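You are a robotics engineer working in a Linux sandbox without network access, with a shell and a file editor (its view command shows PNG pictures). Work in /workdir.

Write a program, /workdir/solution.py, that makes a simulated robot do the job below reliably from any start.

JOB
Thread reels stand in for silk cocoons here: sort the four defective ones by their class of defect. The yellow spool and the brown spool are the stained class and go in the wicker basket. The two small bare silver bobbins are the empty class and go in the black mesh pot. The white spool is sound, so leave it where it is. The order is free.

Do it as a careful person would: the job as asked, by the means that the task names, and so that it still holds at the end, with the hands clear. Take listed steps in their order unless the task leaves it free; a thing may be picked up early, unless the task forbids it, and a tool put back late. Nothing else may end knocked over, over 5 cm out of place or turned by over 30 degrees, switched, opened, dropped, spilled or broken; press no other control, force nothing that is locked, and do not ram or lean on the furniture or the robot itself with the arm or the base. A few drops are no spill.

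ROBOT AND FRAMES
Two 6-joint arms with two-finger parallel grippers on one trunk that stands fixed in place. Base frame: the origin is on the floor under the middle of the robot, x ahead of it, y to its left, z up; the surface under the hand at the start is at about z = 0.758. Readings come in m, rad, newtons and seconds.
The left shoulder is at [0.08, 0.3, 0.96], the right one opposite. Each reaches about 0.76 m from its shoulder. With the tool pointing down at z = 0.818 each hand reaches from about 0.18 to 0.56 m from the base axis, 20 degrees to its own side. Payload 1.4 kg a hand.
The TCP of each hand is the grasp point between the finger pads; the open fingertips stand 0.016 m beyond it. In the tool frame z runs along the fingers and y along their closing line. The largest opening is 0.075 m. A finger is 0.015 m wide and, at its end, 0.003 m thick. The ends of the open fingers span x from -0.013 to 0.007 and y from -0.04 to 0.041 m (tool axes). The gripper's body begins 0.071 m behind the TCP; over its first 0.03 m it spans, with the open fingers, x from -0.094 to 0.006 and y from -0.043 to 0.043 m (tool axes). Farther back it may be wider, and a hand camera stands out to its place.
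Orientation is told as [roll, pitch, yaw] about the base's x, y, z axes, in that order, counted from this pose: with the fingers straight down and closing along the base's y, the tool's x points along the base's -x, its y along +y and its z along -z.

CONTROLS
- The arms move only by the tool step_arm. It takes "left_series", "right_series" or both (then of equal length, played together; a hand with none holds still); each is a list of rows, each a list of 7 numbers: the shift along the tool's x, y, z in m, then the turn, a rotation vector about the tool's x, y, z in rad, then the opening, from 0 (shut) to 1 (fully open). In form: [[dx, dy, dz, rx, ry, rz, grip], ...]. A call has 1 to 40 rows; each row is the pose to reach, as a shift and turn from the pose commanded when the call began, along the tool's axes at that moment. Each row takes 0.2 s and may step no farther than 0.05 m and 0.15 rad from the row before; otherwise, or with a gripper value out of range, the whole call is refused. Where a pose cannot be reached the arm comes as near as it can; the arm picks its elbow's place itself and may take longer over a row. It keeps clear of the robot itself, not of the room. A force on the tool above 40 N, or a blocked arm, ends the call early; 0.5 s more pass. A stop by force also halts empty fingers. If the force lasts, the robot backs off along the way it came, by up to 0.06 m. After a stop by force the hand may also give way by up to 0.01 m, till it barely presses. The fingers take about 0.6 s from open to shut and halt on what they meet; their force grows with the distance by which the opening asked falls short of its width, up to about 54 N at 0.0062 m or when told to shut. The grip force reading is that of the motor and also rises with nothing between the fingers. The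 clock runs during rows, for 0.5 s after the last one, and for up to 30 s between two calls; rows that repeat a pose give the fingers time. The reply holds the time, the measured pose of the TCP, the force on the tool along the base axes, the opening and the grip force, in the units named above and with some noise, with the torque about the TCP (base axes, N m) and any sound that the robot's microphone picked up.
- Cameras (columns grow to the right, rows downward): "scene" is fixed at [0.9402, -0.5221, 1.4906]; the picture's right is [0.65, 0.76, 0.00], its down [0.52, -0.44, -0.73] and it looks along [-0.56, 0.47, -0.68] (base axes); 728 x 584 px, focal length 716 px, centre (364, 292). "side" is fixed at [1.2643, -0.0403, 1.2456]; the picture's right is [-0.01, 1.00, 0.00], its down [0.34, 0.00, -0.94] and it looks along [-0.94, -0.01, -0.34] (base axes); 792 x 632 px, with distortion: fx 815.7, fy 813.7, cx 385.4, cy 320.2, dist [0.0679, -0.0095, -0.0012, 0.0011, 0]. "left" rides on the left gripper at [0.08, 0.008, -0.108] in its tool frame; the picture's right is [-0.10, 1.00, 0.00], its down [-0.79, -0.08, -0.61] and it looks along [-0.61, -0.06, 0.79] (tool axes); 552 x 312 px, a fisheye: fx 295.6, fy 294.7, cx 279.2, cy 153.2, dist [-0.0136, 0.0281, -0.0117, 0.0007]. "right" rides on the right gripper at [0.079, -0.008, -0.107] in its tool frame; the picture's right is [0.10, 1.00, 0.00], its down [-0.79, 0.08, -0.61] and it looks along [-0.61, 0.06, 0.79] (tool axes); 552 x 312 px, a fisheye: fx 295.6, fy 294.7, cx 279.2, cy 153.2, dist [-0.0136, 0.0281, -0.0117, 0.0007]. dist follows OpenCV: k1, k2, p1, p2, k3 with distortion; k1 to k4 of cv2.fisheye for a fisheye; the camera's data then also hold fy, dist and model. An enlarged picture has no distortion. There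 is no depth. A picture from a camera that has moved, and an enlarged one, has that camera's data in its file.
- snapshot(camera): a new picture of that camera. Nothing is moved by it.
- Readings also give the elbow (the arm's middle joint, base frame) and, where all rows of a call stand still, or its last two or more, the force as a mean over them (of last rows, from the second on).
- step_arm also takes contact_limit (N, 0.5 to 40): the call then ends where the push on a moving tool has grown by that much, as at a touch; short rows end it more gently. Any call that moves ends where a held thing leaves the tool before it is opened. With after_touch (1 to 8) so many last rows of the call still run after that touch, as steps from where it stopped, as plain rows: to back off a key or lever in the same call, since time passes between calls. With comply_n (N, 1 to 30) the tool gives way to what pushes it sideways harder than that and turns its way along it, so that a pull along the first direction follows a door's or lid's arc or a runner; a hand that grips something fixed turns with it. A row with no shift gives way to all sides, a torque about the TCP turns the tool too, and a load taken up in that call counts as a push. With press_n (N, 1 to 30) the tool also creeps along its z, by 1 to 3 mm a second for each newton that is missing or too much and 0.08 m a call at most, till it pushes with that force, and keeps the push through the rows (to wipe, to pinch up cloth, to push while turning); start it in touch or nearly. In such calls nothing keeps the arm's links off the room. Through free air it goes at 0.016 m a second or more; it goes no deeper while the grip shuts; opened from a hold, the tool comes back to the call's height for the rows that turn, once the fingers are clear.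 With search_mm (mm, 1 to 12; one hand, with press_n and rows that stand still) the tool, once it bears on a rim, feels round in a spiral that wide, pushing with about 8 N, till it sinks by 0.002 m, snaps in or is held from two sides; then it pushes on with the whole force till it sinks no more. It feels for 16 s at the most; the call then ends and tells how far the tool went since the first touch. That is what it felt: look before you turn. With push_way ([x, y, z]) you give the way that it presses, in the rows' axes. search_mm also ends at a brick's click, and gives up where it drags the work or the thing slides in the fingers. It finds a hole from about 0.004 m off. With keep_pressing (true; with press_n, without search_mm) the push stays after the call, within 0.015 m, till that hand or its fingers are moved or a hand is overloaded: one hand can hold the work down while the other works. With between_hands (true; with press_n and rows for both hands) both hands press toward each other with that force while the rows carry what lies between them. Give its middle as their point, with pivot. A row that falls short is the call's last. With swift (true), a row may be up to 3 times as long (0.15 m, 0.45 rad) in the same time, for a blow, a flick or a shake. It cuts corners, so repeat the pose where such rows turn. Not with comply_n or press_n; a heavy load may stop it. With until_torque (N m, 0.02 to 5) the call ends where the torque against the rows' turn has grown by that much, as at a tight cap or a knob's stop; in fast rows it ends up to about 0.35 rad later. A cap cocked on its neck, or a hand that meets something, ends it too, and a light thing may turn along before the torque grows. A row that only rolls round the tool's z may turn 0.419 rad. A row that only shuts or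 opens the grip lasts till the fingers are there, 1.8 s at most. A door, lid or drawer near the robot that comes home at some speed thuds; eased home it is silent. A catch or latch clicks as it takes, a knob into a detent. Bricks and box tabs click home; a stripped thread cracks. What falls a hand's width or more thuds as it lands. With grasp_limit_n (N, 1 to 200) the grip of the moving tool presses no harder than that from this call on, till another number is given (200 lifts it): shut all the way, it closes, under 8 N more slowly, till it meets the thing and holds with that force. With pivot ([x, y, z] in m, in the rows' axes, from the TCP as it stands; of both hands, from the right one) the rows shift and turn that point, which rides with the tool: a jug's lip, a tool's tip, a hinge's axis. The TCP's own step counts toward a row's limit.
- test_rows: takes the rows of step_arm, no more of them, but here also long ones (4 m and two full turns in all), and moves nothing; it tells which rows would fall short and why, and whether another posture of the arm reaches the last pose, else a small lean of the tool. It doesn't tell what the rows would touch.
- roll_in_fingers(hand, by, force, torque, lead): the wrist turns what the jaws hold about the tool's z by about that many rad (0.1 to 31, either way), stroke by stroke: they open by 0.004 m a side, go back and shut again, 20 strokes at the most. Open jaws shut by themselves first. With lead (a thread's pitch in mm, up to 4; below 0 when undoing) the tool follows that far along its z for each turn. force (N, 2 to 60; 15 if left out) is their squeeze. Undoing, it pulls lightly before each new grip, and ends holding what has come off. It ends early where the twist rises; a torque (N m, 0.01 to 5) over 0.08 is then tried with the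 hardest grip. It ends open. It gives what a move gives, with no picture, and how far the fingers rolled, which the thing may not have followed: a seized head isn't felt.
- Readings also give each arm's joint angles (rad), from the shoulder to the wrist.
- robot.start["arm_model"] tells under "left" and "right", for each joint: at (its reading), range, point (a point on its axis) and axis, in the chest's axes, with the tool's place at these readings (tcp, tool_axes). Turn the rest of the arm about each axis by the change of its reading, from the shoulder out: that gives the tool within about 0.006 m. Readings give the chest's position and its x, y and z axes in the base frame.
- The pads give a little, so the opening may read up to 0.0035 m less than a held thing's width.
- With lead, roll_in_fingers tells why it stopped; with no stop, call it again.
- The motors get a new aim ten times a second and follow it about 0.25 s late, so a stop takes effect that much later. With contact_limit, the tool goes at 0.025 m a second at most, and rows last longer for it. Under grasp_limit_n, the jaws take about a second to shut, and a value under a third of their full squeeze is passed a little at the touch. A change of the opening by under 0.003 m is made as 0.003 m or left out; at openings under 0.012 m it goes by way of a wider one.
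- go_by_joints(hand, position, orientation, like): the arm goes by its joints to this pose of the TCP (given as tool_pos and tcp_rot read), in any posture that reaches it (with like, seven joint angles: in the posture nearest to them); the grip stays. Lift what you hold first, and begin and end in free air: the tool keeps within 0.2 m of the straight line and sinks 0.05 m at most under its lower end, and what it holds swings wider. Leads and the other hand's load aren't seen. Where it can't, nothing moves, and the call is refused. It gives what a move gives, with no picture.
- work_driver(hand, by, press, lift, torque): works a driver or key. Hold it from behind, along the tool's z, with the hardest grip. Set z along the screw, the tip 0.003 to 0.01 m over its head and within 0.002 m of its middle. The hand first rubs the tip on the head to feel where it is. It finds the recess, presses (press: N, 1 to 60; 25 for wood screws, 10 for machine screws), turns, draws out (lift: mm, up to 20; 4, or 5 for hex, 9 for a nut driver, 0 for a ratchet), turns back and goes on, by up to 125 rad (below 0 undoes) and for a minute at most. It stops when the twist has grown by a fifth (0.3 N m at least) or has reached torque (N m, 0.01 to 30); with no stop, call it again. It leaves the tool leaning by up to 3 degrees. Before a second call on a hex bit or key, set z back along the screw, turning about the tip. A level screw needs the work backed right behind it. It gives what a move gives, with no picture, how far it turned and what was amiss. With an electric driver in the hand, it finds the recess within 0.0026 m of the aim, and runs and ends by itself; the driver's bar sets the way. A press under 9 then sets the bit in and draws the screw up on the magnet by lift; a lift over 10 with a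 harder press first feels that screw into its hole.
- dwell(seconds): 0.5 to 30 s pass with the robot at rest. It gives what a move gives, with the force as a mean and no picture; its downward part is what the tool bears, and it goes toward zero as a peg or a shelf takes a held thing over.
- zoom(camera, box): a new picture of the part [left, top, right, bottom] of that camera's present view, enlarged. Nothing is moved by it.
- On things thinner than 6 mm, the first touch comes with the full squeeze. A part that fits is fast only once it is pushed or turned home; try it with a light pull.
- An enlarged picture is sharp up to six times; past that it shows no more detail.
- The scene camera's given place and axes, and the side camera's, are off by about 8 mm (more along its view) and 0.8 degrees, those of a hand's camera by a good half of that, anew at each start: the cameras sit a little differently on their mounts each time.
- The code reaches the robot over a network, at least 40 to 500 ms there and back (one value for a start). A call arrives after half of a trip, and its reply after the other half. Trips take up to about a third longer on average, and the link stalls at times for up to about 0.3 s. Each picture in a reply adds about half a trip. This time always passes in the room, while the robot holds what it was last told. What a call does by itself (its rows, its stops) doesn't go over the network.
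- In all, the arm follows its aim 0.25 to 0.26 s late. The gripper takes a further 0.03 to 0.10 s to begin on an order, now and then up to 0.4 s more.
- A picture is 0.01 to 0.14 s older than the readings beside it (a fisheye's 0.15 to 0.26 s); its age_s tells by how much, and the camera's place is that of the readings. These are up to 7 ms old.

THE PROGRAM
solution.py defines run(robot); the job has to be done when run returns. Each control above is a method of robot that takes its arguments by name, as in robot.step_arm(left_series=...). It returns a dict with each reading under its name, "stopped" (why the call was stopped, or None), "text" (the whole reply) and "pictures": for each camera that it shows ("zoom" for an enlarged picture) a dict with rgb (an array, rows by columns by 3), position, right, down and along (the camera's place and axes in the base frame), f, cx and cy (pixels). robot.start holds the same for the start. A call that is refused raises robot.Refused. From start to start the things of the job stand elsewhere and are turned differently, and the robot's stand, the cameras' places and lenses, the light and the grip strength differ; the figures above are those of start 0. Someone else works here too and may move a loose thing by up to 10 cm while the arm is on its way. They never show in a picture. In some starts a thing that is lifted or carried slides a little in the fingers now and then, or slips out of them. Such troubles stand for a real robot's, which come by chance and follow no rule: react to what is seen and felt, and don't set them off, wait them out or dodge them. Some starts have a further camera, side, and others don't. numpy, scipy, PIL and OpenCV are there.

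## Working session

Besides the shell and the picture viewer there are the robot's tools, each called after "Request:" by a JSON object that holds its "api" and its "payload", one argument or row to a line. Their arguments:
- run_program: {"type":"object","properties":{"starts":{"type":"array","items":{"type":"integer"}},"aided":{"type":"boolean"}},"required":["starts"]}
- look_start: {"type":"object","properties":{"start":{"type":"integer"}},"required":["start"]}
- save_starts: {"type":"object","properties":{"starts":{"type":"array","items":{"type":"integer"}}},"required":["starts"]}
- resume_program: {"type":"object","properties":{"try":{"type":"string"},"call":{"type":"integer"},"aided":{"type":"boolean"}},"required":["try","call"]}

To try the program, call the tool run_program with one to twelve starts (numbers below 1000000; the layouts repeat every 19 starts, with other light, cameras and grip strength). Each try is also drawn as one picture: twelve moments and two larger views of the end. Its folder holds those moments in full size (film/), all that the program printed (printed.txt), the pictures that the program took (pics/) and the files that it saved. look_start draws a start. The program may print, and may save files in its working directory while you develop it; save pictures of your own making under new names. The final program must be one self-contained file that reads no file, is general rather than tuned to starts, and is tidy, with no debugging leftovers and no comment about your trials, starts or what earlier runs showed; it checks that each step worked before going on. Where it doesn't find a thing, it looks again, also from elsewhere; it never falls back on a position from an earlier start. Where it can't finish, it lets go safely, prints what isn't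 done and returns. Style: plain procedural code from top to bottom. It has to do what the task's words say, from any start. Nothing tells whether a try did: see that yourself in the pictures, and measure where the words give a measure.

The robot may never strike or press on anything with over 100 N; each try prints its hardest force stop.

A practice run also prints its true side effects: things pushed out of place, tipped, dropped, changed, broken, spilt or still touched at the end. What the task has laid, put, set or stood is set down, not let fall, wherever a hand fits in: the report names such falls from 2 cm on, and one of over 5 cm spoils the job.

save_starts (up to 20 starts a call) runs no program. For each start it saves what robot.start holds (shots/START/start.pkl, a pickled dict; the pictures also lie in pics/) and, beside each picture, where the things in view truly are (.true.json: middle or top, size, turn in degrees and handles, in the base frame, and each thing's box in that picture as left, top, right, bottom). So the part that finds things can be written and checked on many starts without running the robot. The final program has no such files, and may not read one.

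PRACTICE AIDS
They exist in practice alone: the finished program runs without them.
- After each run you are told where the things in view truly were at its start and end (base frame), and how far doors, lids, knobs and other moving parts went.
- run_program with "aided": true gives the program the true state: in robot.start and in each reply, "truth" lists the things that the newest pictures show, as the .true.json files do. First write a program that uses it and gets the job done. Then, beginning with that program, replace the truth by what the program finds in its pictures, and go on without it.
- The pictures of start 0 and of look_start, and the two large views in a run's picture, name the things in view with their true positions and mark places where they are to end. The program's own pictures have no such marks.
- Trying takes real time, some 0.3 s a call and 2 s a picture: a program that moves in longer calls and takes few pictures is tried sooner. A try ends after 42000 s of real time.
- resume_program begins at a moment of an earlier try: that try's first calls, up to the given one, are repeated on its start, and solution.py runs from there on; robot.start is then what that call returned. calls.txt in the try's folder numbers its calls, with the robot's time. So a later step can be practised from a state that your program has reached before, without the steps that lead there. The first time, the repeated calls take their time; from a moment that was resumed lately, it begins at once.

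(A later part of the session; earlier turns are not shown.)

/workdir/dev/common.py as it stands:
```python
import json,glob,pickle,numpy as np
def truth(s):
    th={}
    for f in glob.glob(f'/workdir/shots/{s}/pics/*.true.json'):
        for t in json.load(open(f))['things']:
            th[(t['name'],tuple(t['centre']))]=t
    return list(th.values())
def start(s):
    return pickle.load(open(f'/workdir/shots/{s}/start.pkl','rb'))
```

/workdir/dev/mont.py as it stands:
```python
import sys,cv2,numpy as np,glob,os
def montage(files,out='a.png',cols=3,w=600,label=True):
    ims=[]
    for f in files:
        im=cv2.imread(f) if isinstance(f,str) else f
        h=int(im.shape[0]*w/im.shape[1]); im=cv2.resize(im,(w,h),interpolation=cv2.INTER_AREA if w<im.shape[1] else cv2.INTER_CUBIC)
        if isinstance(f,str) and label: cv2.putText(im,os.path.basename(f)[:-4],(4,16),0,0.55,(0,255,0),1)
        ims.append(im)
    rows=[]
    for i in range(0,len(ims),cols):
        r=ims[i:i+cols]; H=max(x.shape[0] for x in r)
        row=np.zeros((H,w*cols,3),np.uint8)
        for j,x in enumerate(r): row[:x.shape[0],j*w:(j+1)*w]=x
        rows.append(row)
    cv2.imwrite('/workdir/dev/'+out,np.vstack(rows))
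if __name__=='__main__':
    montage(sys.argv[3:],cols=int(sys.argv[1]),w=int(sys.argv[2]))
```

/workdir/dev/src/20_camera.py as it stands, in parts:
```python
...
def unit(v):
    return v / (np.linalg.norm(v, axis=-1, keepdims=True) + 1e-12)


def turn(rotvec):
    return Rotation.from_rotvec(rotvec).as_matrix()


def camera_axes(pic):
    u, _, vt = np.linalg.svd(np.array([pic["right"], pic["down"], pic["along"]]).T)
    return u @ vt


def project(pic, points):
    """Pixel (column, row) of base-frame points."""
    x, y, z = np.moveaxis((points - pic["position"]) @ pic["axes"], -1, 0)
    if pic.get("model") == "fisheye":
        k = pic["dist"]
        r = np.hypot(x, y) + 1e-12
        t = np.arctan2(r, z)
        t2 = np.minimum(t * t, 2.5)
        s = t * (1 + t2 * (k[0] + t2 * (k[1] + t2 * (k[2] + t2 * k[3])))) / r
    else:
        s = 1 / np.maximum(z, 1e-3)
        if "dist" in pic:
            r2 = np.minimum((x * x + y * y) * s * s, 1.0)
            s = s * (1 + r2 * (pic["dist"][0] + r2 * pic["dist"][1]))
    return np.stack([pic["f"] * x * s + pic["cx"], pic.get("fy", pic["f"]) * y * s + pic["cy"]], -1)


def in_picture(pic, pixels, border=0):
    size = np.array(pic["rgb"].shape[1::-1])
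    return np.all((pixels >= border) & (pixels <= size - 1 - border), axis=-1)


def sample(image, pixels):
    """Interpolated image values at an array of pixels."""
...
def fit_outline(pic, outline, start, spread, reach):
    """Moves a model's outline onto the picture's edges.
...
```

```bash
cd /workdir/dev; cat > src/10_head.py <<'EOF'
"""Sorts thread reels: the stained spools into the wicker basket, the empty bobbins into the mesh pot.

The fixed cameras give a rough map of the table. The camera on the hand then measures each reel and
the pot against the fingertips, so the arm's own errors drop out. A reel whose container is out of
the reach of the hand that can take it is stood on a free spot of the table for the other hand.
"""
import itertools

import cv2
import numpy as np
from scipy.optimize import minimize
from scipy.spatial.transform import Rotation

TABLE = 0.758
UP = np.array([0.0, 0.0, 1.0])

SPOOL = {"radius": 0.014, "height": 0.043, "flange": 0.0027, "core": 0.0127, "hole": 0.0034}
BOBBIN = {"radius": 0.010, "height": 0.012, "flange": 0.0008, "core": 0.004, "hole": 0.003}
SHAPES = {"yellow spool": SPOOL, "brown spool": SPOOL, "white spool": SPOOL, "bobbin": BOBBIN}
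POT_RADIUS, POT_HEIGHT = 0.040, 0.098
BASKET_RIM, BASKET_FOOT = np.array([0.160, 0.110]), np.array([0.138, 0.088])
BASKET_HEIGHT, BASKET_FLOOR, BASKET_CORNER, BASKET_WALL = 0.100, 0.008, 0.035, 0.014
EOF
cat >> src/20_camera.py <<'EOF'


def edge_score(pic, points, tangents, seen, slack):
    """For many outlines at once: how much of each lies within about slack (m) of an edge."""
    gap = max(1.0, slack * pic["f"] / np.linalg.norm(points.reshape(-1, 3).mean(0) - pic["position"]))
    key = ("soft", round(gap))
    if key not in pic:
        pic[key] = cv2.GaussianBlur(np.sqrt(pic["rgb"].astype(np.float32)), (0, 0), 0.5 * round(gap))
    pixels = project(pic, points)
    normals = gap * unit(project(pic, points + 1e-4 * tangents) - pixels)[..., ::-1] * [1, -1]
    jump = np.linalg.norm(sample(pic[key], pixels + normals) - sample(pic[key], pixels - normals), axis=-1)
    return np.sum(np.tanh(jump / 2.5) * seen * in_picture(pic, pixels), axis=-1) / np.sum(seen, axis=-1)


def colours(pic, points):
    """Log brightness, log red over green and log green over blue where the points show."""
    if "logs" not in pic:
        r, g, b = np.moveaxis(np.log(cv2.GaussianBlur(pic["rgb"].astype(np.float32), (0, 0), 0.7) + 8), -1, 0)
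        pic["logs"] = np.dstack([(r + g + b) / 3, r - g, g - b])
    return np.moveaxis(sample(pic["logs"], project(pic, points)), -1, 0)


def is_wood(pic, points):
    _, red, yellow = colours(pic, points)
    return (red > 0.3) & (red + yellow > 0.55) & (yellow < 1.3 * red)


def grid(centre, half, step, z):
    xs, ys = (np.arange(c - h, c + h + 1e-6, step) for c, h in zip(centre[:2], np.broadcast_to(half, 2)))
    return np.stack(np.meshgrid(xs, ys, z), -1).reshape(-1, 3)


def ring(count):
    a = np.linspace(0, 2 * np.pi, count, endpoint=False)
    return np.c_[np.cos(a), np.sin(a), 0 * a]


def peaks(places, scores, least, apart, most):
    """Indices of the best scores whose places are well apart."""
    scores, found = scores.copy(), []
    while len(found) < most and len(scores) and scores.max() >= least:
        found.append(int(scores.argmax()))
        scores[np.linalg.norm(places - places[found[-1]], axis=1) < apart] = -np.inf
    return found
EOF
cat > src/30_find.py <<'EOF'


# ---------------------------------------------------------------- finding things in a picture

def reel_frame(centres, axis, eye):
    """The reel's axis toward the eye, and the directions across it toward the eye and sideways."""
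    view = eye - centres
    axis = axis * np.where(view @ axis < 0, -1.0, 1.0)[..., None]
    side = unit(np.cross(axis, view))
    return axis[..., None, :], np.cross(side, axis)[..., None, :], side[..., None, :]


def beside_near_flange(shape, points, cap, axis, eye):
    """Which points of a reel its nearer flange does not hide."""
    part = np.sum((cap - points) * axis, -1) / np.maximum(np.sum((eye - points) * axis, -1), 1e-6)
    return np.linalg.norm(points + part[..., None] * (eye - points) - cap, axis=-1) > 1.12 * shape["radius"]


def reel_outline(shape, centres, axis, eye, count):
    """Rim and hole of the nearer flange, rim of the farther one, and the sides of the thread."""
    axis, front, side = reel_frame(centres, axis, eye)
    centres = centres[..., None, :]
    cos, sin = ring(count)[:, :1], ring(count)[:, 1:2]
    out, around = cos * front + sin * side, cos * side - sin * front
    facing = np.sum(out * (eye - centres), -1) > shape["radius"]
    cap = centres + shape["height"] / 2 * axis
    along = centres + np.linspace(-0.42, 0.42, count // 4)[:, None] * shape["height"] * axis
    lean = np.minimum(shape["core"] / np.sum(front * (eye - centres), -1, keepdims=True), 1)
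    flanks = [along + shape["core"] * (lean * front + s * np.sqrt(1 - lean ** 2) * side) for s in (-1, 1)]
    near = [cap + shape["radius"] * out - shape["flange"] * axis * facing[..., None],
            cap + shape["hole"] * out[..., ::3, :]]
    far = np.concatenate([2 * centres - cap + shape["radius"] * out] + flanks, -2)
    tangents = [around, around[..., ::3, :], around] + [np.broadcast_to(axis, along.shape)] * 2
    wound = np.full(along.shape[:-1], shape is SPOOL)
    open_cap = np.sum(axis * unit(eye - cap), -1) > 0.25
    seen = [np.ones_like(facing), open_cap & np.ones_like(facing[..., ::3]),
            beside_near_flange(shape, far, cap, axis, eye) & np.concatenate([facing, wound, wound], -1)]
    return np.concatenate(near + [far], -2), np.concatenate(tangents, -2), np.concatenate(seen, -1)


def flange_score(pic, shape, centres, axis):
    """How much the nearer flange looks like an even, colourless disc with a dark hole."""
    axis, front, side = reel_frame(centres, axis, pic["position"])
    cap = centres[..., None, :] + shape["height"] / 2 * axis
    out = ring(8)[:, :1] * front + ring(8)[:, 1:2] * side
    light, red, yellow = colours(pic, cap + 0.66 * shape["radius"] * out)
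    hole = colours(pic, cap)[0][..., 0]
    tint = np.mean(np.abs(red - 0.03) + 0.5 * np.abs(yellow - 0.05), -1)
    return np.clip((light.min(-1) - hole) / 0.25, 0, 1) * np.clip(1.4 - tint / 0.2 - 2 * light.std(-1), 0, 1)


def reel_kind(pic, shape, centre, axis):
    """Names a fitted reel by its colours; None if they are not a reel's, "spool" if the thread is hidden."""
    eye = pic["position"]
    toward, front, side = reel_frame(centre, axis, eye)
    cap = centre + shape["height"] / 2 * toward
    if toward[0] @ unit(eye - cap[0]) > 0.35:
        if flange_score(pic, shape, centre, axis) < 0.3:
            return None
    out = np.array([np.cos(a) * front[0] + np.sin(a) * side[0] for a in np.linspace(-0.6, 0.6, 5)])
    if toward[0] @ unit(eye - cap[0]) > 0.35:
        pale = colours(pic, cap + 0.66 * shape["radius"] * np.vstack([out, -out]))
    else:
        pale = colours(pic, cap - shape["flange"] / 2 * toward + shape["radius"] * out)
    pale = np.median(pale, axis=1)
    if shape is BOBBIN:
        return "bobbin" if abs(pale[1]) < 0.25 else None
    thread = centre + shape["core"] * out + np.linspace(-0.38, 0.3, 9)[:, None, None] * shape["height"] * toward
    thread = thread[beside_near_flange(shape, thread, cap, toward, eye) & in_picture(pic, project(pic, thread))]
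    if pale[0] < np.log(110) or abs(pale[1]) > 0.2:
        return None
    if len(thread) < 3:
        return "spool"
    light, red, yellow = np.median(colours(pic, thread), axis=1) - pale
    if yellow > 0.3 and yellow > 1.5 * red:
        return "yellow spool"
    if red > 0.08 and light < -0.55:
        return "brown spool"
    return "white spool" if abs(red) < 0.1 and abs(yellow) < 0.2 and light > -0.9 else None


def fit_reel(pic, shape, centre, axis):
    """The reel that the edges show near a rough pose, or None. A hand camera also measures its distance."""
    eye = pic["position"]
    ray = unit(centre - eye)
    across = unit(np.cross(ray, [0.1, 0.2, 1.0]))
    moves = np.array([ray, across, np.cross(ray, across)])
    tips = np.array([np.cross(axis, across), np.cross(axis, np.cross(axis, across))])

    def pose(p):
        return centre + p[:3] @ moves, unit(axis + p[3:] @ unit(tips))

    lean = (0.06 if pic["on_hand"] else 0.01) if axis[2] > 0.9 else 0.12
    params, support = fit_outline(pic, lambda p: reel_outline(shape, *pose(p), eye, 48), np.zeros(5),
                                  [0.012 if pic["on_hand"] else 0.003, 0.003, 0.003, lean, lean], 0.0025)
    centre, axis = pose(params)
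    kind = reel_kind(pic, shape, centre, axis) if support > 0.55 and abs(params[0]) < 0.045 else None
    return kind and {"kind": kind, "centre": centre, "axis": axis, "support": support}


def find_standing(pic, shape, centre, half, floor):
    """Rough poses of the reels of one shape that stand in an area, best first."""
    places = grid(centre, half, 0.0015, floor + shape["height"] / 2)
    places = places[in_picture(pic, project(pic, places), 2)]
    rim = places + [0.66 * shape["radius"], 0, shape["height"] / 2]
    places = places[np.abs(colours(pic, rim)[1]) < 0.3]
    flange = flange_score(pic, shape, places, UP)
    places, flange = places[flange > 0.25], flange[flange > 0.25]
    if not len(places):
        return []
    scores = flange * edge_score(pic, *reel_outline(shape, places, UP, pic["position"], 24), 0.0015)
    return [(places[i], UP) for i in peaks(places, scores, 0.2, 0.012, 8)]


def find_reels(pic, centre, half, floor=TABLE):
    reels = []
    for shape in (SPOOL, BOBBIN):
        reels += filter(None, [fit_reel(pic, shape, *pose) for pose in find_standing(pic, shape, centre, half, floor)])
    kept = []
    for reel in sorted(reels, key=lambda r: -r["support"]):
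        sight = unit(reel["centre"] + SHAPES.get(reel["kind"], SPOOL)["height"] / 2 * reel["axis"] - pic["position"])
        if all(np.linalg.norm(np.cross(sight, k["centre"] + SHAPES.get(k["kind"], SPOOL)["height"] / 2 * k["axis"] - pic["position"])) > 0.01 for k in kept):
            kept.append(reel)
    return kept
EOF
cat > ld.py <<'EOF'
import glob,time,pickle,sys
for _f in sorted(glob.glob('/workdir/dev/src/*.py')): exec(compile(open(_f).read(),_f,'exec'))
from common import truth,start
from mont import montage
np.set_printoptions(precision=3,suppress=True,linewidth=170)
def prep(c,on_hand=False):
    c=dict(c); c['axes']=camera_axes(c); c['on_hand']=on_hand; return c
NAME={'yellow thread spool':'yellow spool','brown thread spool':'brown spool','white thread spool':'white spool','empty bobbin':'bobbin'}
EOF
cat > t_reels.py <<'EOF'
from ld import *
for s in map(int,sys.argv[2:]):
    cam=sys.argv[1]; st=start(s)
    if cam not in st['pictures']: continue
    c=prep(st['pictures'][cam],cam in('left','right')); t0=time.time()
    F=find_reels(c,[0.55,-0.2],[0.27,0.42]); o=''
    for t in truth(s):
        if t['name'] in NAME:
            d=[np.linalg.norm(f['centre'][:2]-t['centre'][:2]) for f in F]
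            if d and min(d)<0.035:
                f=F.pop(int(np.argmin(d))); o+=f"{t['name'][:2]} {min(d)*1e3:2.0f} {f['support']:.2f}"+(' ' if f['kind']==NAME[t['name']] else f" AS {f['kind']} ")+'| '
            else: o+=f"MISS {t['name'][:2]} | "
    print(s,o,[(f['kind'],f['centre'][:2].round(2).tolist(),round(float(f['support']),2)) for f in F],'%.1fs'%(time.time()-t0))
EOF
python3 t_reels.py scene $(seq 0 18); python3 t_reels.py right $(seq 0 18)
```

```text
0 em 18 1.00 | em 18 1.00 | br 20 0.95 | ye 16 0.97 | wh 16 0.83 |  [('bobbin', [0.47, 0.17], 0.66)] 1.1s
1 em 14 0.83 | em 12 0.98 | br 13 0.96 | ye 11 0.98 | wh 15 0.93 |  [] 1.1s
2 em 15 1.00 | em 16 0.89 | br 14 0.96 | ye 17 0.97 | wh 17 0.98 |  [] 1.1s
3 em 29 0.79 | em 30 0.86 | br 28 0.96 | MISS ye | MISS wh |  [('yellow spool', [0.51, -0.38], 0.99), ('white spool', [0.56, -0.32], 0.98)] 1.1s
4 em 13 0.99 | em 13 1.00 | br 13 0.93 | ye 12 0.98 | wh 12 0.95 |  [] 1.0s
5 em 26 0.77 | em 20 0.87 | br 17 0.97 | ye 28 0.96 | wh 25 0.98 |  [('bobbin', [0.43, -0.43], 0.59)] 1.1s
6 em 28 0.91 | em 31 0.85 | br 32 0.92 | ye 30 0.99 | wh 29 0.93 |  [] 1.1s
7 em 14 0.97 | em 15 0.94 | br 13 0.94 | ye 18 0.96 | wh 17 0.94 |  [] 1.0s
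8 em  6 1.00 | em  5 0.80 | br  2 0.95 | ye  6 0.98 | wh  4 0.95 |  [] 1.1s
9 em 20 0.92 | em 22 0.98 | br 20 0.95 | ye 21 0.96 | wh 22 0.92 |  [] 1.0s
10 em  7 0.99 | em  9 0.91 | br  9 0.94 | ye  7 0.96 | wh  8 0.95 |  [] 1.1s
11 em 15 0.95 | em 14 0.89 | br 11 0.96 | ye 15 0.99 | wh 13 0.98 |  [] 1.0s
12 em  7 0.83 | em  7 0.92 | br  7 0.92 | ye  6 0.96 | wh  6 0.88 |  [] 1.0s
13 em 19 0.98 | em 19 0.89 | br 18 0.93 | ye 18 0.97 | wh 18 0.93 |  [] 0.8s
14 em 10 0.89 | em 10 0.82 | br 11 0.95 | ye 11 0.97 | wh 10 0.95 |  [] 1.0s
15 em 11 1.00 | em 10 0.80 | br 10 0.93 | ye 11 0.88 | wh 12 0.98 |  [] 1.1s
16 em 23 0.86 | em 24 0.93 | br 23 0.95 | ye 24 0.95 | wh 22 0.88 |  [] 1.0s
17 em 10 1.00 | em 10 0.98 | br 11 0.87 | ye  9 0.94 | wh  9 0.87 |  [] 1.0s
18 em 14 0.82 | em 13 0.98 | br 14 0.95 | ye 15 0.91 | wh 15 0.94 |  [] 1.0s
0 em  4 0.89 | em  5 1.00 | br  5 0.82 | ye 11 0.89 | wh  7 0.79 |  [] 1.3s
1 MISS em | em 22 0.76 AS brown spool | MISS br | ye 17 0.69 | MISS wh |  [('bobbin', [0.38, -0.08], 1.0)] 1.3s
2 MISS em | em 25 0.97 | MISS br | ye 14 0.73 | MISS wh |  [('bobbin', [0.51, -0.07], 0.87), ('bobbin', [0.79, -0.57], 0.62)] 1.2s
3 em 26 0.93 | em 20 0.98 | br 22 0.73 | ye 12 0.90 | wh 15 0.79 |  [] 1.2s
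4 MISS em | MISS em | MISS br | MISS ye | MISS wh |  [] 1.1s
5 em  3 1.00 | em 10 1.00 | MISS br | MISS ye | MISS wh |  [('bobbin', [0.8, -0.58], 0.56)] 1.3s
6 MISS em | em 15 0.90 | br 18 0.59 | ye 16 0.59 | wh 24 0.85 |  [('bobbin', [0.28, -0.38], 0.57)] 1.1s
7 em  5 1.00 | em  5 0.98 | br  6 0.72 | ye  6 0.84 | MISS wh |  [('bobbin', [0.77, -0.51], 0.61)] 1.3s
8 em  4 0.91 | em 24 0.82 | MISS br | ye 13 0.67 | wh 17 0.85 |  [('brown spool', [0.56, -0.06], 0.72), ('bobbin', [0.82, -0.58], 0.59)] 1.3s
9 em 18 0.95 | em  9 0.94 | MISS br | ye 15 0.83 | wh 15 0.73 |  [] 1.3s
10 MISS em | MISS em | MISS br | MISS ye | MISS wh |  [('bobbin', [0.3, -0.4], 0.56)] 0.7s
11 em  8 0.97 | em  9 0.99 | br 12 0.67 | MISS ye | MISS wh |  [('bobbin', [0.79, -0.54], 0.55)] 1.2s
12 em  7 0.95 | MISS em | br 13 0.77 | ye  3 0.84 | MISS wh |  [('bobbin', [0.8, -0.57], 0.63)] 1.4s
13 em 19 0.91 | em 22 0.95 | MISS br | MISS ye | wh 20 0.70 |  [('bobbin', [0.74, -0.55], 0.55)] 1.5s
14 MISS em | MISS em | br  8 0.81 | MISS ye | wh  9 0.84 |  [('bobbin', [0.77, -0.51], 0.6)] 1.2s
15 MISS em | MISS em | br  7 0.81 | MISS ye | MISS wh |  [('bobbin', [0.76, -0.54], 0.61)] 1.2s
16 em 10 1.00 | MISS em | MISS br | MISS ye | wh 12 0.83 |  [] 1.5s
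17 MISS em | em 29 0.85 | MISS br | MISS ye | MISS wh |  [] 1.0s
18 em 21 0.94 | em 20 0.84 AS brown spool | MISS br | ye 19 0.89 | wh 21 0.87 |  [('bobbin', [0.57, -0.07], 0.87)] 1.2s
```

```bash
cd /workdir/dev; cat > src/35_containers.py <<'EOF'


def pot_score(pic, feet):
    """How much there is a thin dark rim over a dark round foot, for many places of the pot's foot."""
    feet = feet[:, None]
    rim = feet + POT_HEIGHT * UP + (POT_RADIUS - 0.0013) * ring(20)
    sight = unit(rim - pic["position"])
    gap = 0.0045 * unit(np.cross(sight, np.cross(UP, ring(20))))
    light, red, _ = colours(pic, rim)
    beside = np.array([colours(pic, rim + gap), colours(pic, rim - gap)])
    ridge = np.clip(((beside[:, 0] + beside[:, 1]).min(0) - light - red) / 0.3, -0.3, 1)
    ridge = np.mean(ridge * in_picture(pic, project(pic, rim)), -1)
    _, front, side = reel_frame(feet[:, 0], UP, pic["position"])
    a = np.linspace(-1.6, 1.6, 9)[:, None]
    out = np.cos(a) * front + np.sin(a) * side
    inner = colours(pic, feet + (POT_RADIUS - 0.004) * out + 0.004 * UP)
    outer = colours(pic, feet + (POT_RADIUS + 0.004) * out)
    foot = np.mean(np.clip((outer[0] + outer[1] - inner[0] - inner[1]) / 0.6, -0.3, 1), -1)
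    wall = colours(pic, feet + POT_RADIUS * out + 0.05 * UP)
    dark = np.mean((inner[0] < np.log(100)) & (np.abs(inner[1]) < 0.25) & (wall[0] < np.log(130)), -1)
    return np.sqrt(np.maximum(ridge, 0) * np.maximum(foot, 0)) * dark


def find_pot(pic, centre, half):
    """The middle of the pot's foot, or None. A hand camera also measures its height."""
    heights = TABLE + (np.arange(-0.012, 0.013, 0.004) if pic["on_hand"] else np.zeros(1))
    places = grid(centre, half, 0.0025, heights)
    light, red, _ = colours(pic, places + 0.004 * UP)
    places = places[in_picture(pic, project(pic, places)) & (light < np.log(120)) & (np.abs(red) < 0.3)]
    if not len(places):
        return None
    scores = np.concatenate([pot_score(pic, part) for part in np.array_split(places, len(places) // 5000 + 1)])
    best = places[scores.argmax()]
    places = grid(best, 0.003, 0.001, best[2] + (np.arange(-3, 4) * 0.001 if pic["on_hand"] else 0))
    scores = pot_score(pic, places)
    find_pot.score = scores.max()
    return places[scores.argmax()] if scores.max() > 0.3 else None


def basket_ring(pose, half, z):
    """Points round the basket's outside at one height; pose is x, y and the turn of its long side."""
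    corners = np.repeat([[1, 1], [-1, 1], [-1, -1], [1, -1]], 5, axis=0) * (half - BASKET_CORNER)
    a = np.repeat(np.arange(4), 5) * np.pi / 2 + np.tile(np.linspace(0, np.pi / 2, 5), 4)
    flat = corners + BASKET_CORNER * np.c_[np.cos(a), np.sin(a)]
    return np.c_[flat, np.zeros(20)] @ turn(pose[2] * UP).T + [pose[0], pose[1], z]


def find_basket(pic):
    """x, y and turn of the basket whose silhouette best covers the picture's wicker, or None."""
    colours(pic, pic["position"])
    light, red, yellow = np.moveaxis(cv2.GaussianBlur(pic["logs"], (0, 0), 2.0), -1, 0)
    fine = pic["logs"][..., 0] - light
    grain = cv2.medianBlur(np.abs(fine), 5)
    wicker = (red > 0.08) & (red < 0.42) & (yellow > 0.25) & (yellow > 0.9 * red) & (grain > 0.03)
    votes = cv2.resize(wicker.astype(np.float32), None, fx=0.5, fy=0.5, interpolation=cv2.INTER_AREA) - 0.4

    def cover(pose):
        shell = np.vstack([basket_ring(pose, BASKET_RIM, TABLE + BASKET_HEIGHT - 0.005),
                           basket_ring(pose, BASKET_FOOT, TABLE)])
        hull = cv2.convexHull(np.round((project(pic, shell) - 0.5) * 8).astype(np.int32))
        mask = cv2.fillConvexPoly(np.zeros(votes.shape, np.uint8), hull, 255, cv2.LINE_AA, 4)
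        return float(np.sum(votes * mask)) / 255, np.count_nonzero(mask)

    places = grid([0.6, 0.0], [0.3, 0.7], 0.02, TABLE + 0.05)
    pixels = project(pic, places)
    middle = places[np.argmax(sample(cv2.blur(votes + 0.4, (71, 71), borderType=cv2.BORDER_CONSTANT), pixels / 2)
                              * in_picture(pic, pixels))]
    fits = [minimize(lambda p: -cover(p)[0], pose, method="Nelder-Mead",
                     options={"initial_simplex": pose + np.vstack([np.zeros(3), np.diag([0.03, 0.03, 0.3])]),
                              "xatol": 5e-4, "fatol": 2.0})
            for pose in (np.r_[middle[:2], a] for a in np.arange(4) * np.pi / 4)]
    pose = min(fits, key=lambda fit: fit.fun).x
    gain, area = cover(pose)
    find_basket.score = gain / area; find_basket.wicker = wicker
    return pose if area > 2000 and gain > 0.25 * area else None
EOF
cat > t_cont.py <<'EOF'
from ld import *
ims=[]
for s in map(int,sys.argv[1:]):
    st=start(s); c=prep(st['pictures']['scene']); T=truth(s); t0=time.time()
    F=[f for f in find_reels(c,[0.55,-0.2],[0.27,0.42]) if f['kind']=='brown spool']
    off=F[0]['centre'][:2]-[t for t in T if 'brown' in t['name']][0]['centre'][:2]; t0=time.time()
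    p=find_pot(c,[0.6,0],[0.3,0.5]); t1=time.time(); b=find_basket(c)
    tp=[t for t in T if 'pot' in t['name']][0]; tb=[t for t in T if 'basket' in t['name']][0]
    print(s,'pot %.2f'%find_pot.score,None if p is None else ((p[:2]-tp['centre'][:2]-off)*1e3).round(0),'basket %.2f'%find_basket.score,None if b is None else (((b[:2]-tb['centre'][:2]-off)*1e3).round(0),round((np.degrees(b[2])-tb['yaw']+90)%180-90,1)),'%.1f %.1f'%(t1-t0,time.time()-t1))
    im=c['rgb'][...,::-1].copy(); im[find_basket.wicker,0]=200
    if b is not None:
        for P in (basket_ring(b,BASKET_RIM,TABLE+.095),basket_ring(b,BASKET_FOOT,TABLE)): cv2.polylines(im,[project(c,P).round().astype(np.int32)],True,(0,255,0),1)
    if p is not None:
        for z in (0,POT_HEIGHT): cv2.polylines(im,[project(c,p+z*UP+POT_RADIUS*ring(30)).round().astype(np.int32)],True,(0,255,0),1)
    ims.append(im)
montage([ims[i] for i in (1,5,11,13,15,17) if i<len(ims)],cols=3,w=520)
EOF
python3 t_cont.py $(seq 0 18)
```

```text
0 pot 0.35 [-1.  4.] basket 0.23 None 0.1 0.1
1 pot 0.56 [1. 1.] basket 0.55 (array([ 2., -2.]), np.float64(-0.9)) 0.1 0.1
2 pot 0.64 [ 4. -0.] basket 0.55 (array([-2., -4.]), np.float64(1.4)) 0.1 0.1
3 pot 0.59 [5. 9.] basket 0.56 (array([ 9., 14.]), np.float64(-2.7)) 0.1 0.1
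4 pot 0.57 [ 3. -3.] basket 0.47 (array([ 5., -4.]), np.float64(0.6)) 0.1 0.1
5 pot 0.25 None basket 0.48 (array([-1., -5.]), np.float64(-1.2)) 0.1 0.1
6 pot 0.50 [ 2. -4.] basket 0.51 (array([  6., -10.]), np.float64(-1.2)) 0.1 0.1
7 pot 0.51 [2. 1.] basket 0.47 (array([13., -1.]), np.float64(0.8)) 0.1 0.1
8 pot 0.49 [ 4. -1.] basket 0.56 (array([3., 0.]), np.float64(-0.5)) 0.1 0.1
9 pot 0.46 [5. 2.] basket 0.56 (array([ 8., -0.]), np.float64(-0.3)) 0.1 0.1
10 pot 0.53 [ 3. -4.] basket 0.50 (array([1., 3.]), np.float64(-0.3)) 0.1 0.1
11 pot 0.56 [ 1. -1.] basket 0.53 (array([ 5., -7.]), np.float64(-0.5)) 0.1 0.1
12 pot 0.55 [ 2. -5.] basket 0.53 (array([3., 0.]), np.float64(0.0)) 0.1 0.1
13 pot 0.62 [4. 1.] basket 0.53 (array([ 3., -1.]), np.float64(-0.8)) 0.1 0.1
14 pot 0.64 [ 2. -2.] basket 0.53 (array([ 0., -6.]), np.float64(0.2)) 0.1 0.1
15 pot 0.74 [-1.  2.] basket 0.54 (array([-2., -1.]), np.float64(0.1)) 0.1 0.1
16 pot 0.37 [2. 1.] basket 0.52 (array([-2., -2.]), np.float64(2.0)) 0.1 0.1
17 pot 0.46 [-2. -4.] basket 0.45 (array([4., 4.]), np.float64(-1.0)) 0.1 0.1
18 pot 0.52 [-3.  5.] basket 0.56 (array([-6., -1.]), np.float64(1.7)) 0.1 0.1
```

View /workdir/dev/a.png

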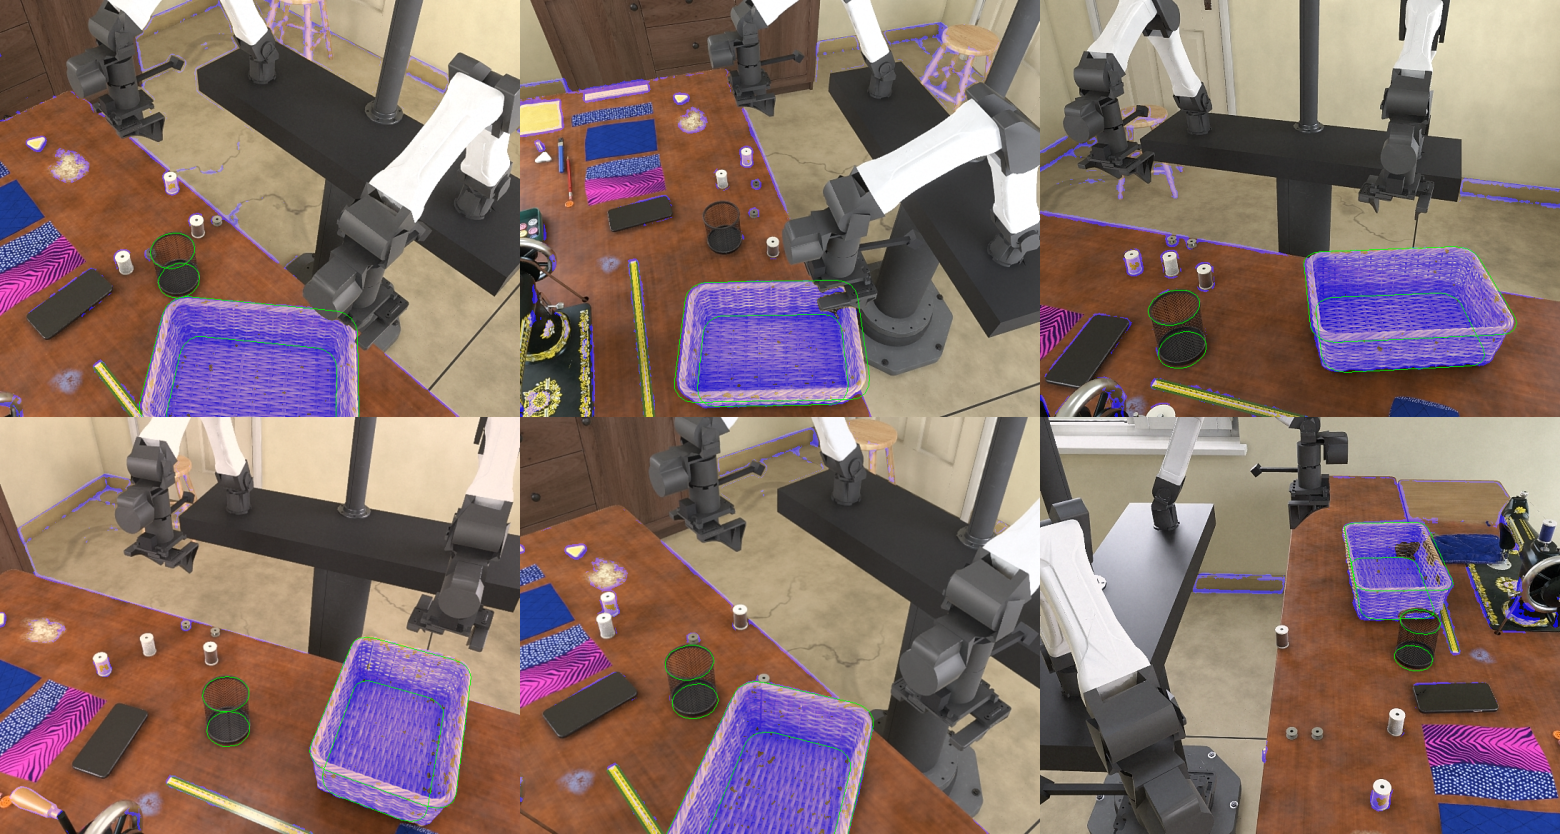

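Request:
{"api": "save_starts", "payload": {
  "starts": [19,20,21,22,23,24,25,26,27,28,29,30,31,32,33,34,35,36,37,38]
}}

```text
shots/19: start.pkl, pics/000_scene.true.json, pics/000_right.true.json, pics/000_left.true.json, pics/000_side.true.json
shots/20: start.pkl, pics/000_scene.true.json, pics/000_right.true.json, pics/000_left.true.json, pics/000_side.true.json
shots/21: start.pkl, pics/000_scene.true.json, pics/000_right.true.json, pics/000_left.true.json, pics/000_side.true.json
shots/22: start.pkl, pics/000_scene.true.json, pics/000_right.true.json, pics/000_left.true.json, pics/000_side.true.json
shots/23: start.pkl, pics/000_scene.true.json, pics/000_right.true.json, pics/000_left.true.json, pics/000_side.true.json
shots/24: start.pkl, pics/000_scene.true.json, pics/000_right.true.json, pics/000_left.true.json, pics/000_side.true.json
shots/25: start.pkl, pics/000_scene.true.json, pics/000_right.true.json, pics/000_left.true.json, pics/000_side.true.json
shots/26: start.pkl, pics/000_scene.true.json, pics/000_right.true.json, pics/000_left.true.json, pics/000_side.true.json
shots/27: start.pkl, pics/000_scene.true.json, pics/000_right.true.json, pics/000_left.true.json, pics/000_side.true.json
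shots/28: start.pkl, pics/000_scene.true.json, pics/000_right.true.json, pics/000_left.true.json, pics/000_side.true.json
shots/29: start.pkl, pics/000_scene.true.json, pics/000_right.true.json, pics/000_left.true.json, pics/000_side.true.json
shots/30: start.pkl, pics/000_scene.true.json, pics/000_right.true.json, pics/000_left.true.json, pics/000_side.true.json
shots/31: start.pkl, pics/000_scene.true.json, pics/000_right.true.json, pics/000_left.true.json, pics/000_side.true.json
shots/32: start.pkl, pics/000_scene.true.json, pics/000_right.true.json, pics/000_left.true.json, pics/000_side.true.json
shots/33: start.pkl, pics/000_scene.true.json, pics/000_right.true.json, pics/000_left.true.json, pics/000_side.true.json
shots/34: start.pkl, pics/000_scene.true.json, pics/000_right.true.json, pics/000_left.true.json, pics/000_side.true.json
shots/35: start.pkl, pics/000_scene.true.json, pics/000_right.true.json, pics/000_left.true.json, pics/000_side.true.json
shots/36: start.pkl, pics/000_scene.true.json, pics/000_right.true.json, pics/000_left.true.json, pics/000_side.true.json
shots/37: start.pkl, pics/000_scene.true.json, pics/000_right.true.json, pics/000_left.true.json, pics/000_side.true.json
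shots/38: start.pkl, pics/000_scene.true.json, pics/000_right.true.json, pics/000_left.true.json, pics/000_side.true.json
```

```bash
cd /workdir/dev; cat > t_col.py <<'EOF'
from ld import *
for cam in ('scene','right'):
  A=[]
  for s in range(39):
    st=start(s); c=prep(st['pictures'][cam]); T=truth(s)
    g=grid([0.55,-0.25],[0.1,0.3],0.01,TABLE); g=g[in_picture(c,project(c,g))]; v=colours(c,g); w=v[:,v[1]>0.3]
    row=[np.exp(np.median(w[0])),*np.median(w,1)[1:]]
    if cam=='scene':
        tb=[t for t in T if 'basket' in t['name']][0]; g=grid(tb['centre'],0.06,0.003,TABLE+0.09); g=g[in_picture(c,project(c,g))]
        B=cv2.GaussianBlur(c['logs'],(0,0),2.0); u=project(c,g); b=sample(B,u); gr=sample(cv2.medianBlur(np.abs(c['logs'][...,0]-B[...,0]),5),u)
        row+=[*np.percentile(b[:,1],[5,95]),*np.percentile(b[:,2],[5,95]),np.percentile(gr,10)]
    else:
        row+=list(np.median(sample(c['logs'],np.array([[[165,215],[170,225],[385,215],[390,235]]],float))[0],0)[1:])
    A.append(row)
  A=np.array(A); print(cam,'\nmin',A.min(0),'\nmed',np.median(A,0),'\nmax',A.max(0),'\n0  ',A[0]); print(np.corrcoef(A.T)[1:3].round(1))
EOF
python3 t_col.py
```

```text
scene 
min [72.945  0.352  0.315 -0.112  0.122 -0.048  0.322  0.003] 
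med [88.665  0.448  0.393  0.187  0.241  0.291  0.412  0.053] 
max [114.122   0.519   0.461   0.256   0.303   0.4     0.476   0.084] 
0   [106.035   0.447   0.335   0.148   0.23    0.147   0.322   0.055]
[[0.1 1.  0.8 0.8 0.9 0.6 0.5 0.2]
 [0.  0.8 1.  0.7 0.7 0.7 0.7 0.1]]
right 
min [54.33   0.341  0.279 -0.029 -0.014] 
med [84.463  0.42   0.349  0.061  0.051] 
max [120.116   0.522   0.409   0.161   0.16 ] 
0   [74.758  0.427  0.359  0.016  0.008]
[[-0.4  1.   0.7  0.7 -0. ]
 [-0.2  0.7  1.   0.4  0.2]]
```

```bash
cd /workdir/dev; python3 - <<'EOF'
import re
p='src/20_camera.py'; s=open(p).read()
s=s.replace('''r - g, g - b])
''','''r - g - pic["cast"][0], g - b - pic["cast"][1]])
''')
s=s.replace('''def grid(''','''def colour_cast(pic):
    """How far the table's wood is from its usual tint in this camera."""
    pic = dict(pic, axes=camera_axes(pic), cast=(0.0, 0.0))
    places = grid([0.55, 0.0], [0.2, 0.7], 0.005, TABLE)
    places = places[in_picture(pic, project(pic, places)) & is_wood(pic, places)]
    if len(places) < 200:
        return 0.0, 0.0
    return tuple(np.clip(np.median(colours(pic, places)[1:], axis=1) - WOOD_TINT, -0.08, 0.08).tolist())


def grid(''')
open(p,'w').write(s)
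p='src/10_head.py'; s=open(p).read()
s=s.replace('UP = np','WOOD_TINT = (0.45, 0.39)\nUP = np'); open(p,'w').write(s)
p='src/35_containers.py'; s=open(p).read()
s=s.replace('(red > 0.08) & (red < 0.42) & (yellow > 0.25) & (yellow > 0.9 * red) & (grain > 0.03)','(red > 0.08) & (red < 0.36) & (yellow > 0.12) & (yellow > 0.7 * red) & (grain > 0.03)')
open(p,'w').write(s)
p='ld.py'; s=open(p).read()
s=s.replace("def prep(c,on_hand=False):","def prep(c,on_hand=False,cast=None):").replace("c['on_hand']=on_hand;","c['on_hand']=on_hand; c['cast']=cast or colour_cast(c);"); open(p,'w').write(s)
EOF
cat > t_cont.py <<'EOF'
from ld import *
A=[]
for s in range(int(sys.argv[1]),int(sys.argv[2])):
    st=start(s); c=prep(st['pictures']['scene']); T=truth(s)
    FF=find_reels(c,[0.55,-0.2],[0.27,0.42]); F=[f for f in FF if f['kind']=='brown spool']
    kinds=sorted(f['kind'] for f in FF)
    if kinds!=['bobbin','bobbin','brown spool','white spool','yellow spool']: print(s,[(f['kind'],f['centre'][:2].round(2).tolist(),round(float(f['support']),2)) for f in FF])
    if not F: continue
    off=F[0]['centre'][:2]-[t for t in T if 'brown' in t['name']][0]['centre'][:2]
    p=find_pot(c,[0.6,0],[0.3,0.5]); b=find_basket(c)
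    tp=[t for t in T if 'pot' in t['name']][0]; tb=[t for t in T if 'basket' in t['name']][0]
    A.append([np.linalg.norm(off)*1e3,find_pot.score,np.nan if p is None else np.linalg.norm(p[:2]-tp['centre'][:2]-off)*1e3,find_basket.score,np.nan if b is None else np.linalg.norm(b[:2]-tb['centre'][:2]-off)*1e3,np.nan if b is None else abs((np.degrees(b[2])-tb['yaw']+90)%180-90),s])
A=np.array(A); print('off potscore poterr bscore berr byaw'); print(np.nanmin(A,0),np.nanmedian(A,0),np.nanmax(A,0),sep='\n'); print(A[np.isnan(A).any(1)|(A[:,4]>18)|(A[:,2]>12)|(A[:,3]<0.4)])
EOF
python3 t_cont.py 0 39
```

```text
0 [('bobbin', [0.43, -0.24], 1.0), ('bobbin', [0.51, -0.18], 1.0), ('yellow spool', [0.39, -0.39], 0.97), ('brown spool', [0.42, -0.17], 0.95), ('white spool', [0.57, -0.35], 0.83), ('bobbin', [0.47, 0.17], 0.66)]
5 [('white spool', [0.57, -0.13], 0.98), ('brown spool', [0.5, 0.11], 0.97), ('yellow spool', [0.49, -0.19], 0.96), ('bobbin', [0.52, -0.01], 0.87), ('bobbin', [0.48, -0.1], 0.76), ('bobbin', [0.43, -0.43], 0.59)]
24 [('bobbin', [0.49, -0.15], 1.0), ('bobbin', [0.52, -0.05], 0.99), ('brown spool', [0.51, 0.08], 0.93), ('yellow spool', [0.5, -0.24], 0.9), ('white spool', [0.58, -0.17], 0.89), ('bobbin', [0.44, 0.02], 0.55)]
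27 [('white spool', [0.54, -0.22], 0.98), ('brown spool', [0.51, -0.06], 0.95), ('bobbin', [0.59, -0.29], 0.92), ('bobbin', [0.39, -0.39], 0.82)]
33 [('bobbin', [0.59, -0.12], 0.98), ('yellow spool', [0.48, -0.22], 0.96), ('brown spool', [0.44, -0.1], 0.94), ('white spool', [0.63, -0.24], 0.93), ('bobbin', [0.56, -0.17], 0.87), ('bobbin', [0.36, -0.26], 0.62)]
off potscore poterr bscore berr byaw
[1.289 0.246 0.848 0.022 0.589 0.024 0.   ]
[12.693  0.55   3.738  0.55   4.02   0.585 19.   ]
[36.445  0.865 10.049  0.574 15.424  3.22  38.   ]
[[16.752  0.246    nan  0.48   6.635  0.381  5.   ]
 [ 1.707  0.593  6.441  0.022    nan    nan 19.   ]]
```

```bash
cd /workdir/dev; python3 mont.py 2 640 ../shots/19/pics/000_scene.png ../shots/27/pics/000_scene.png
```

```text
(no output)
```

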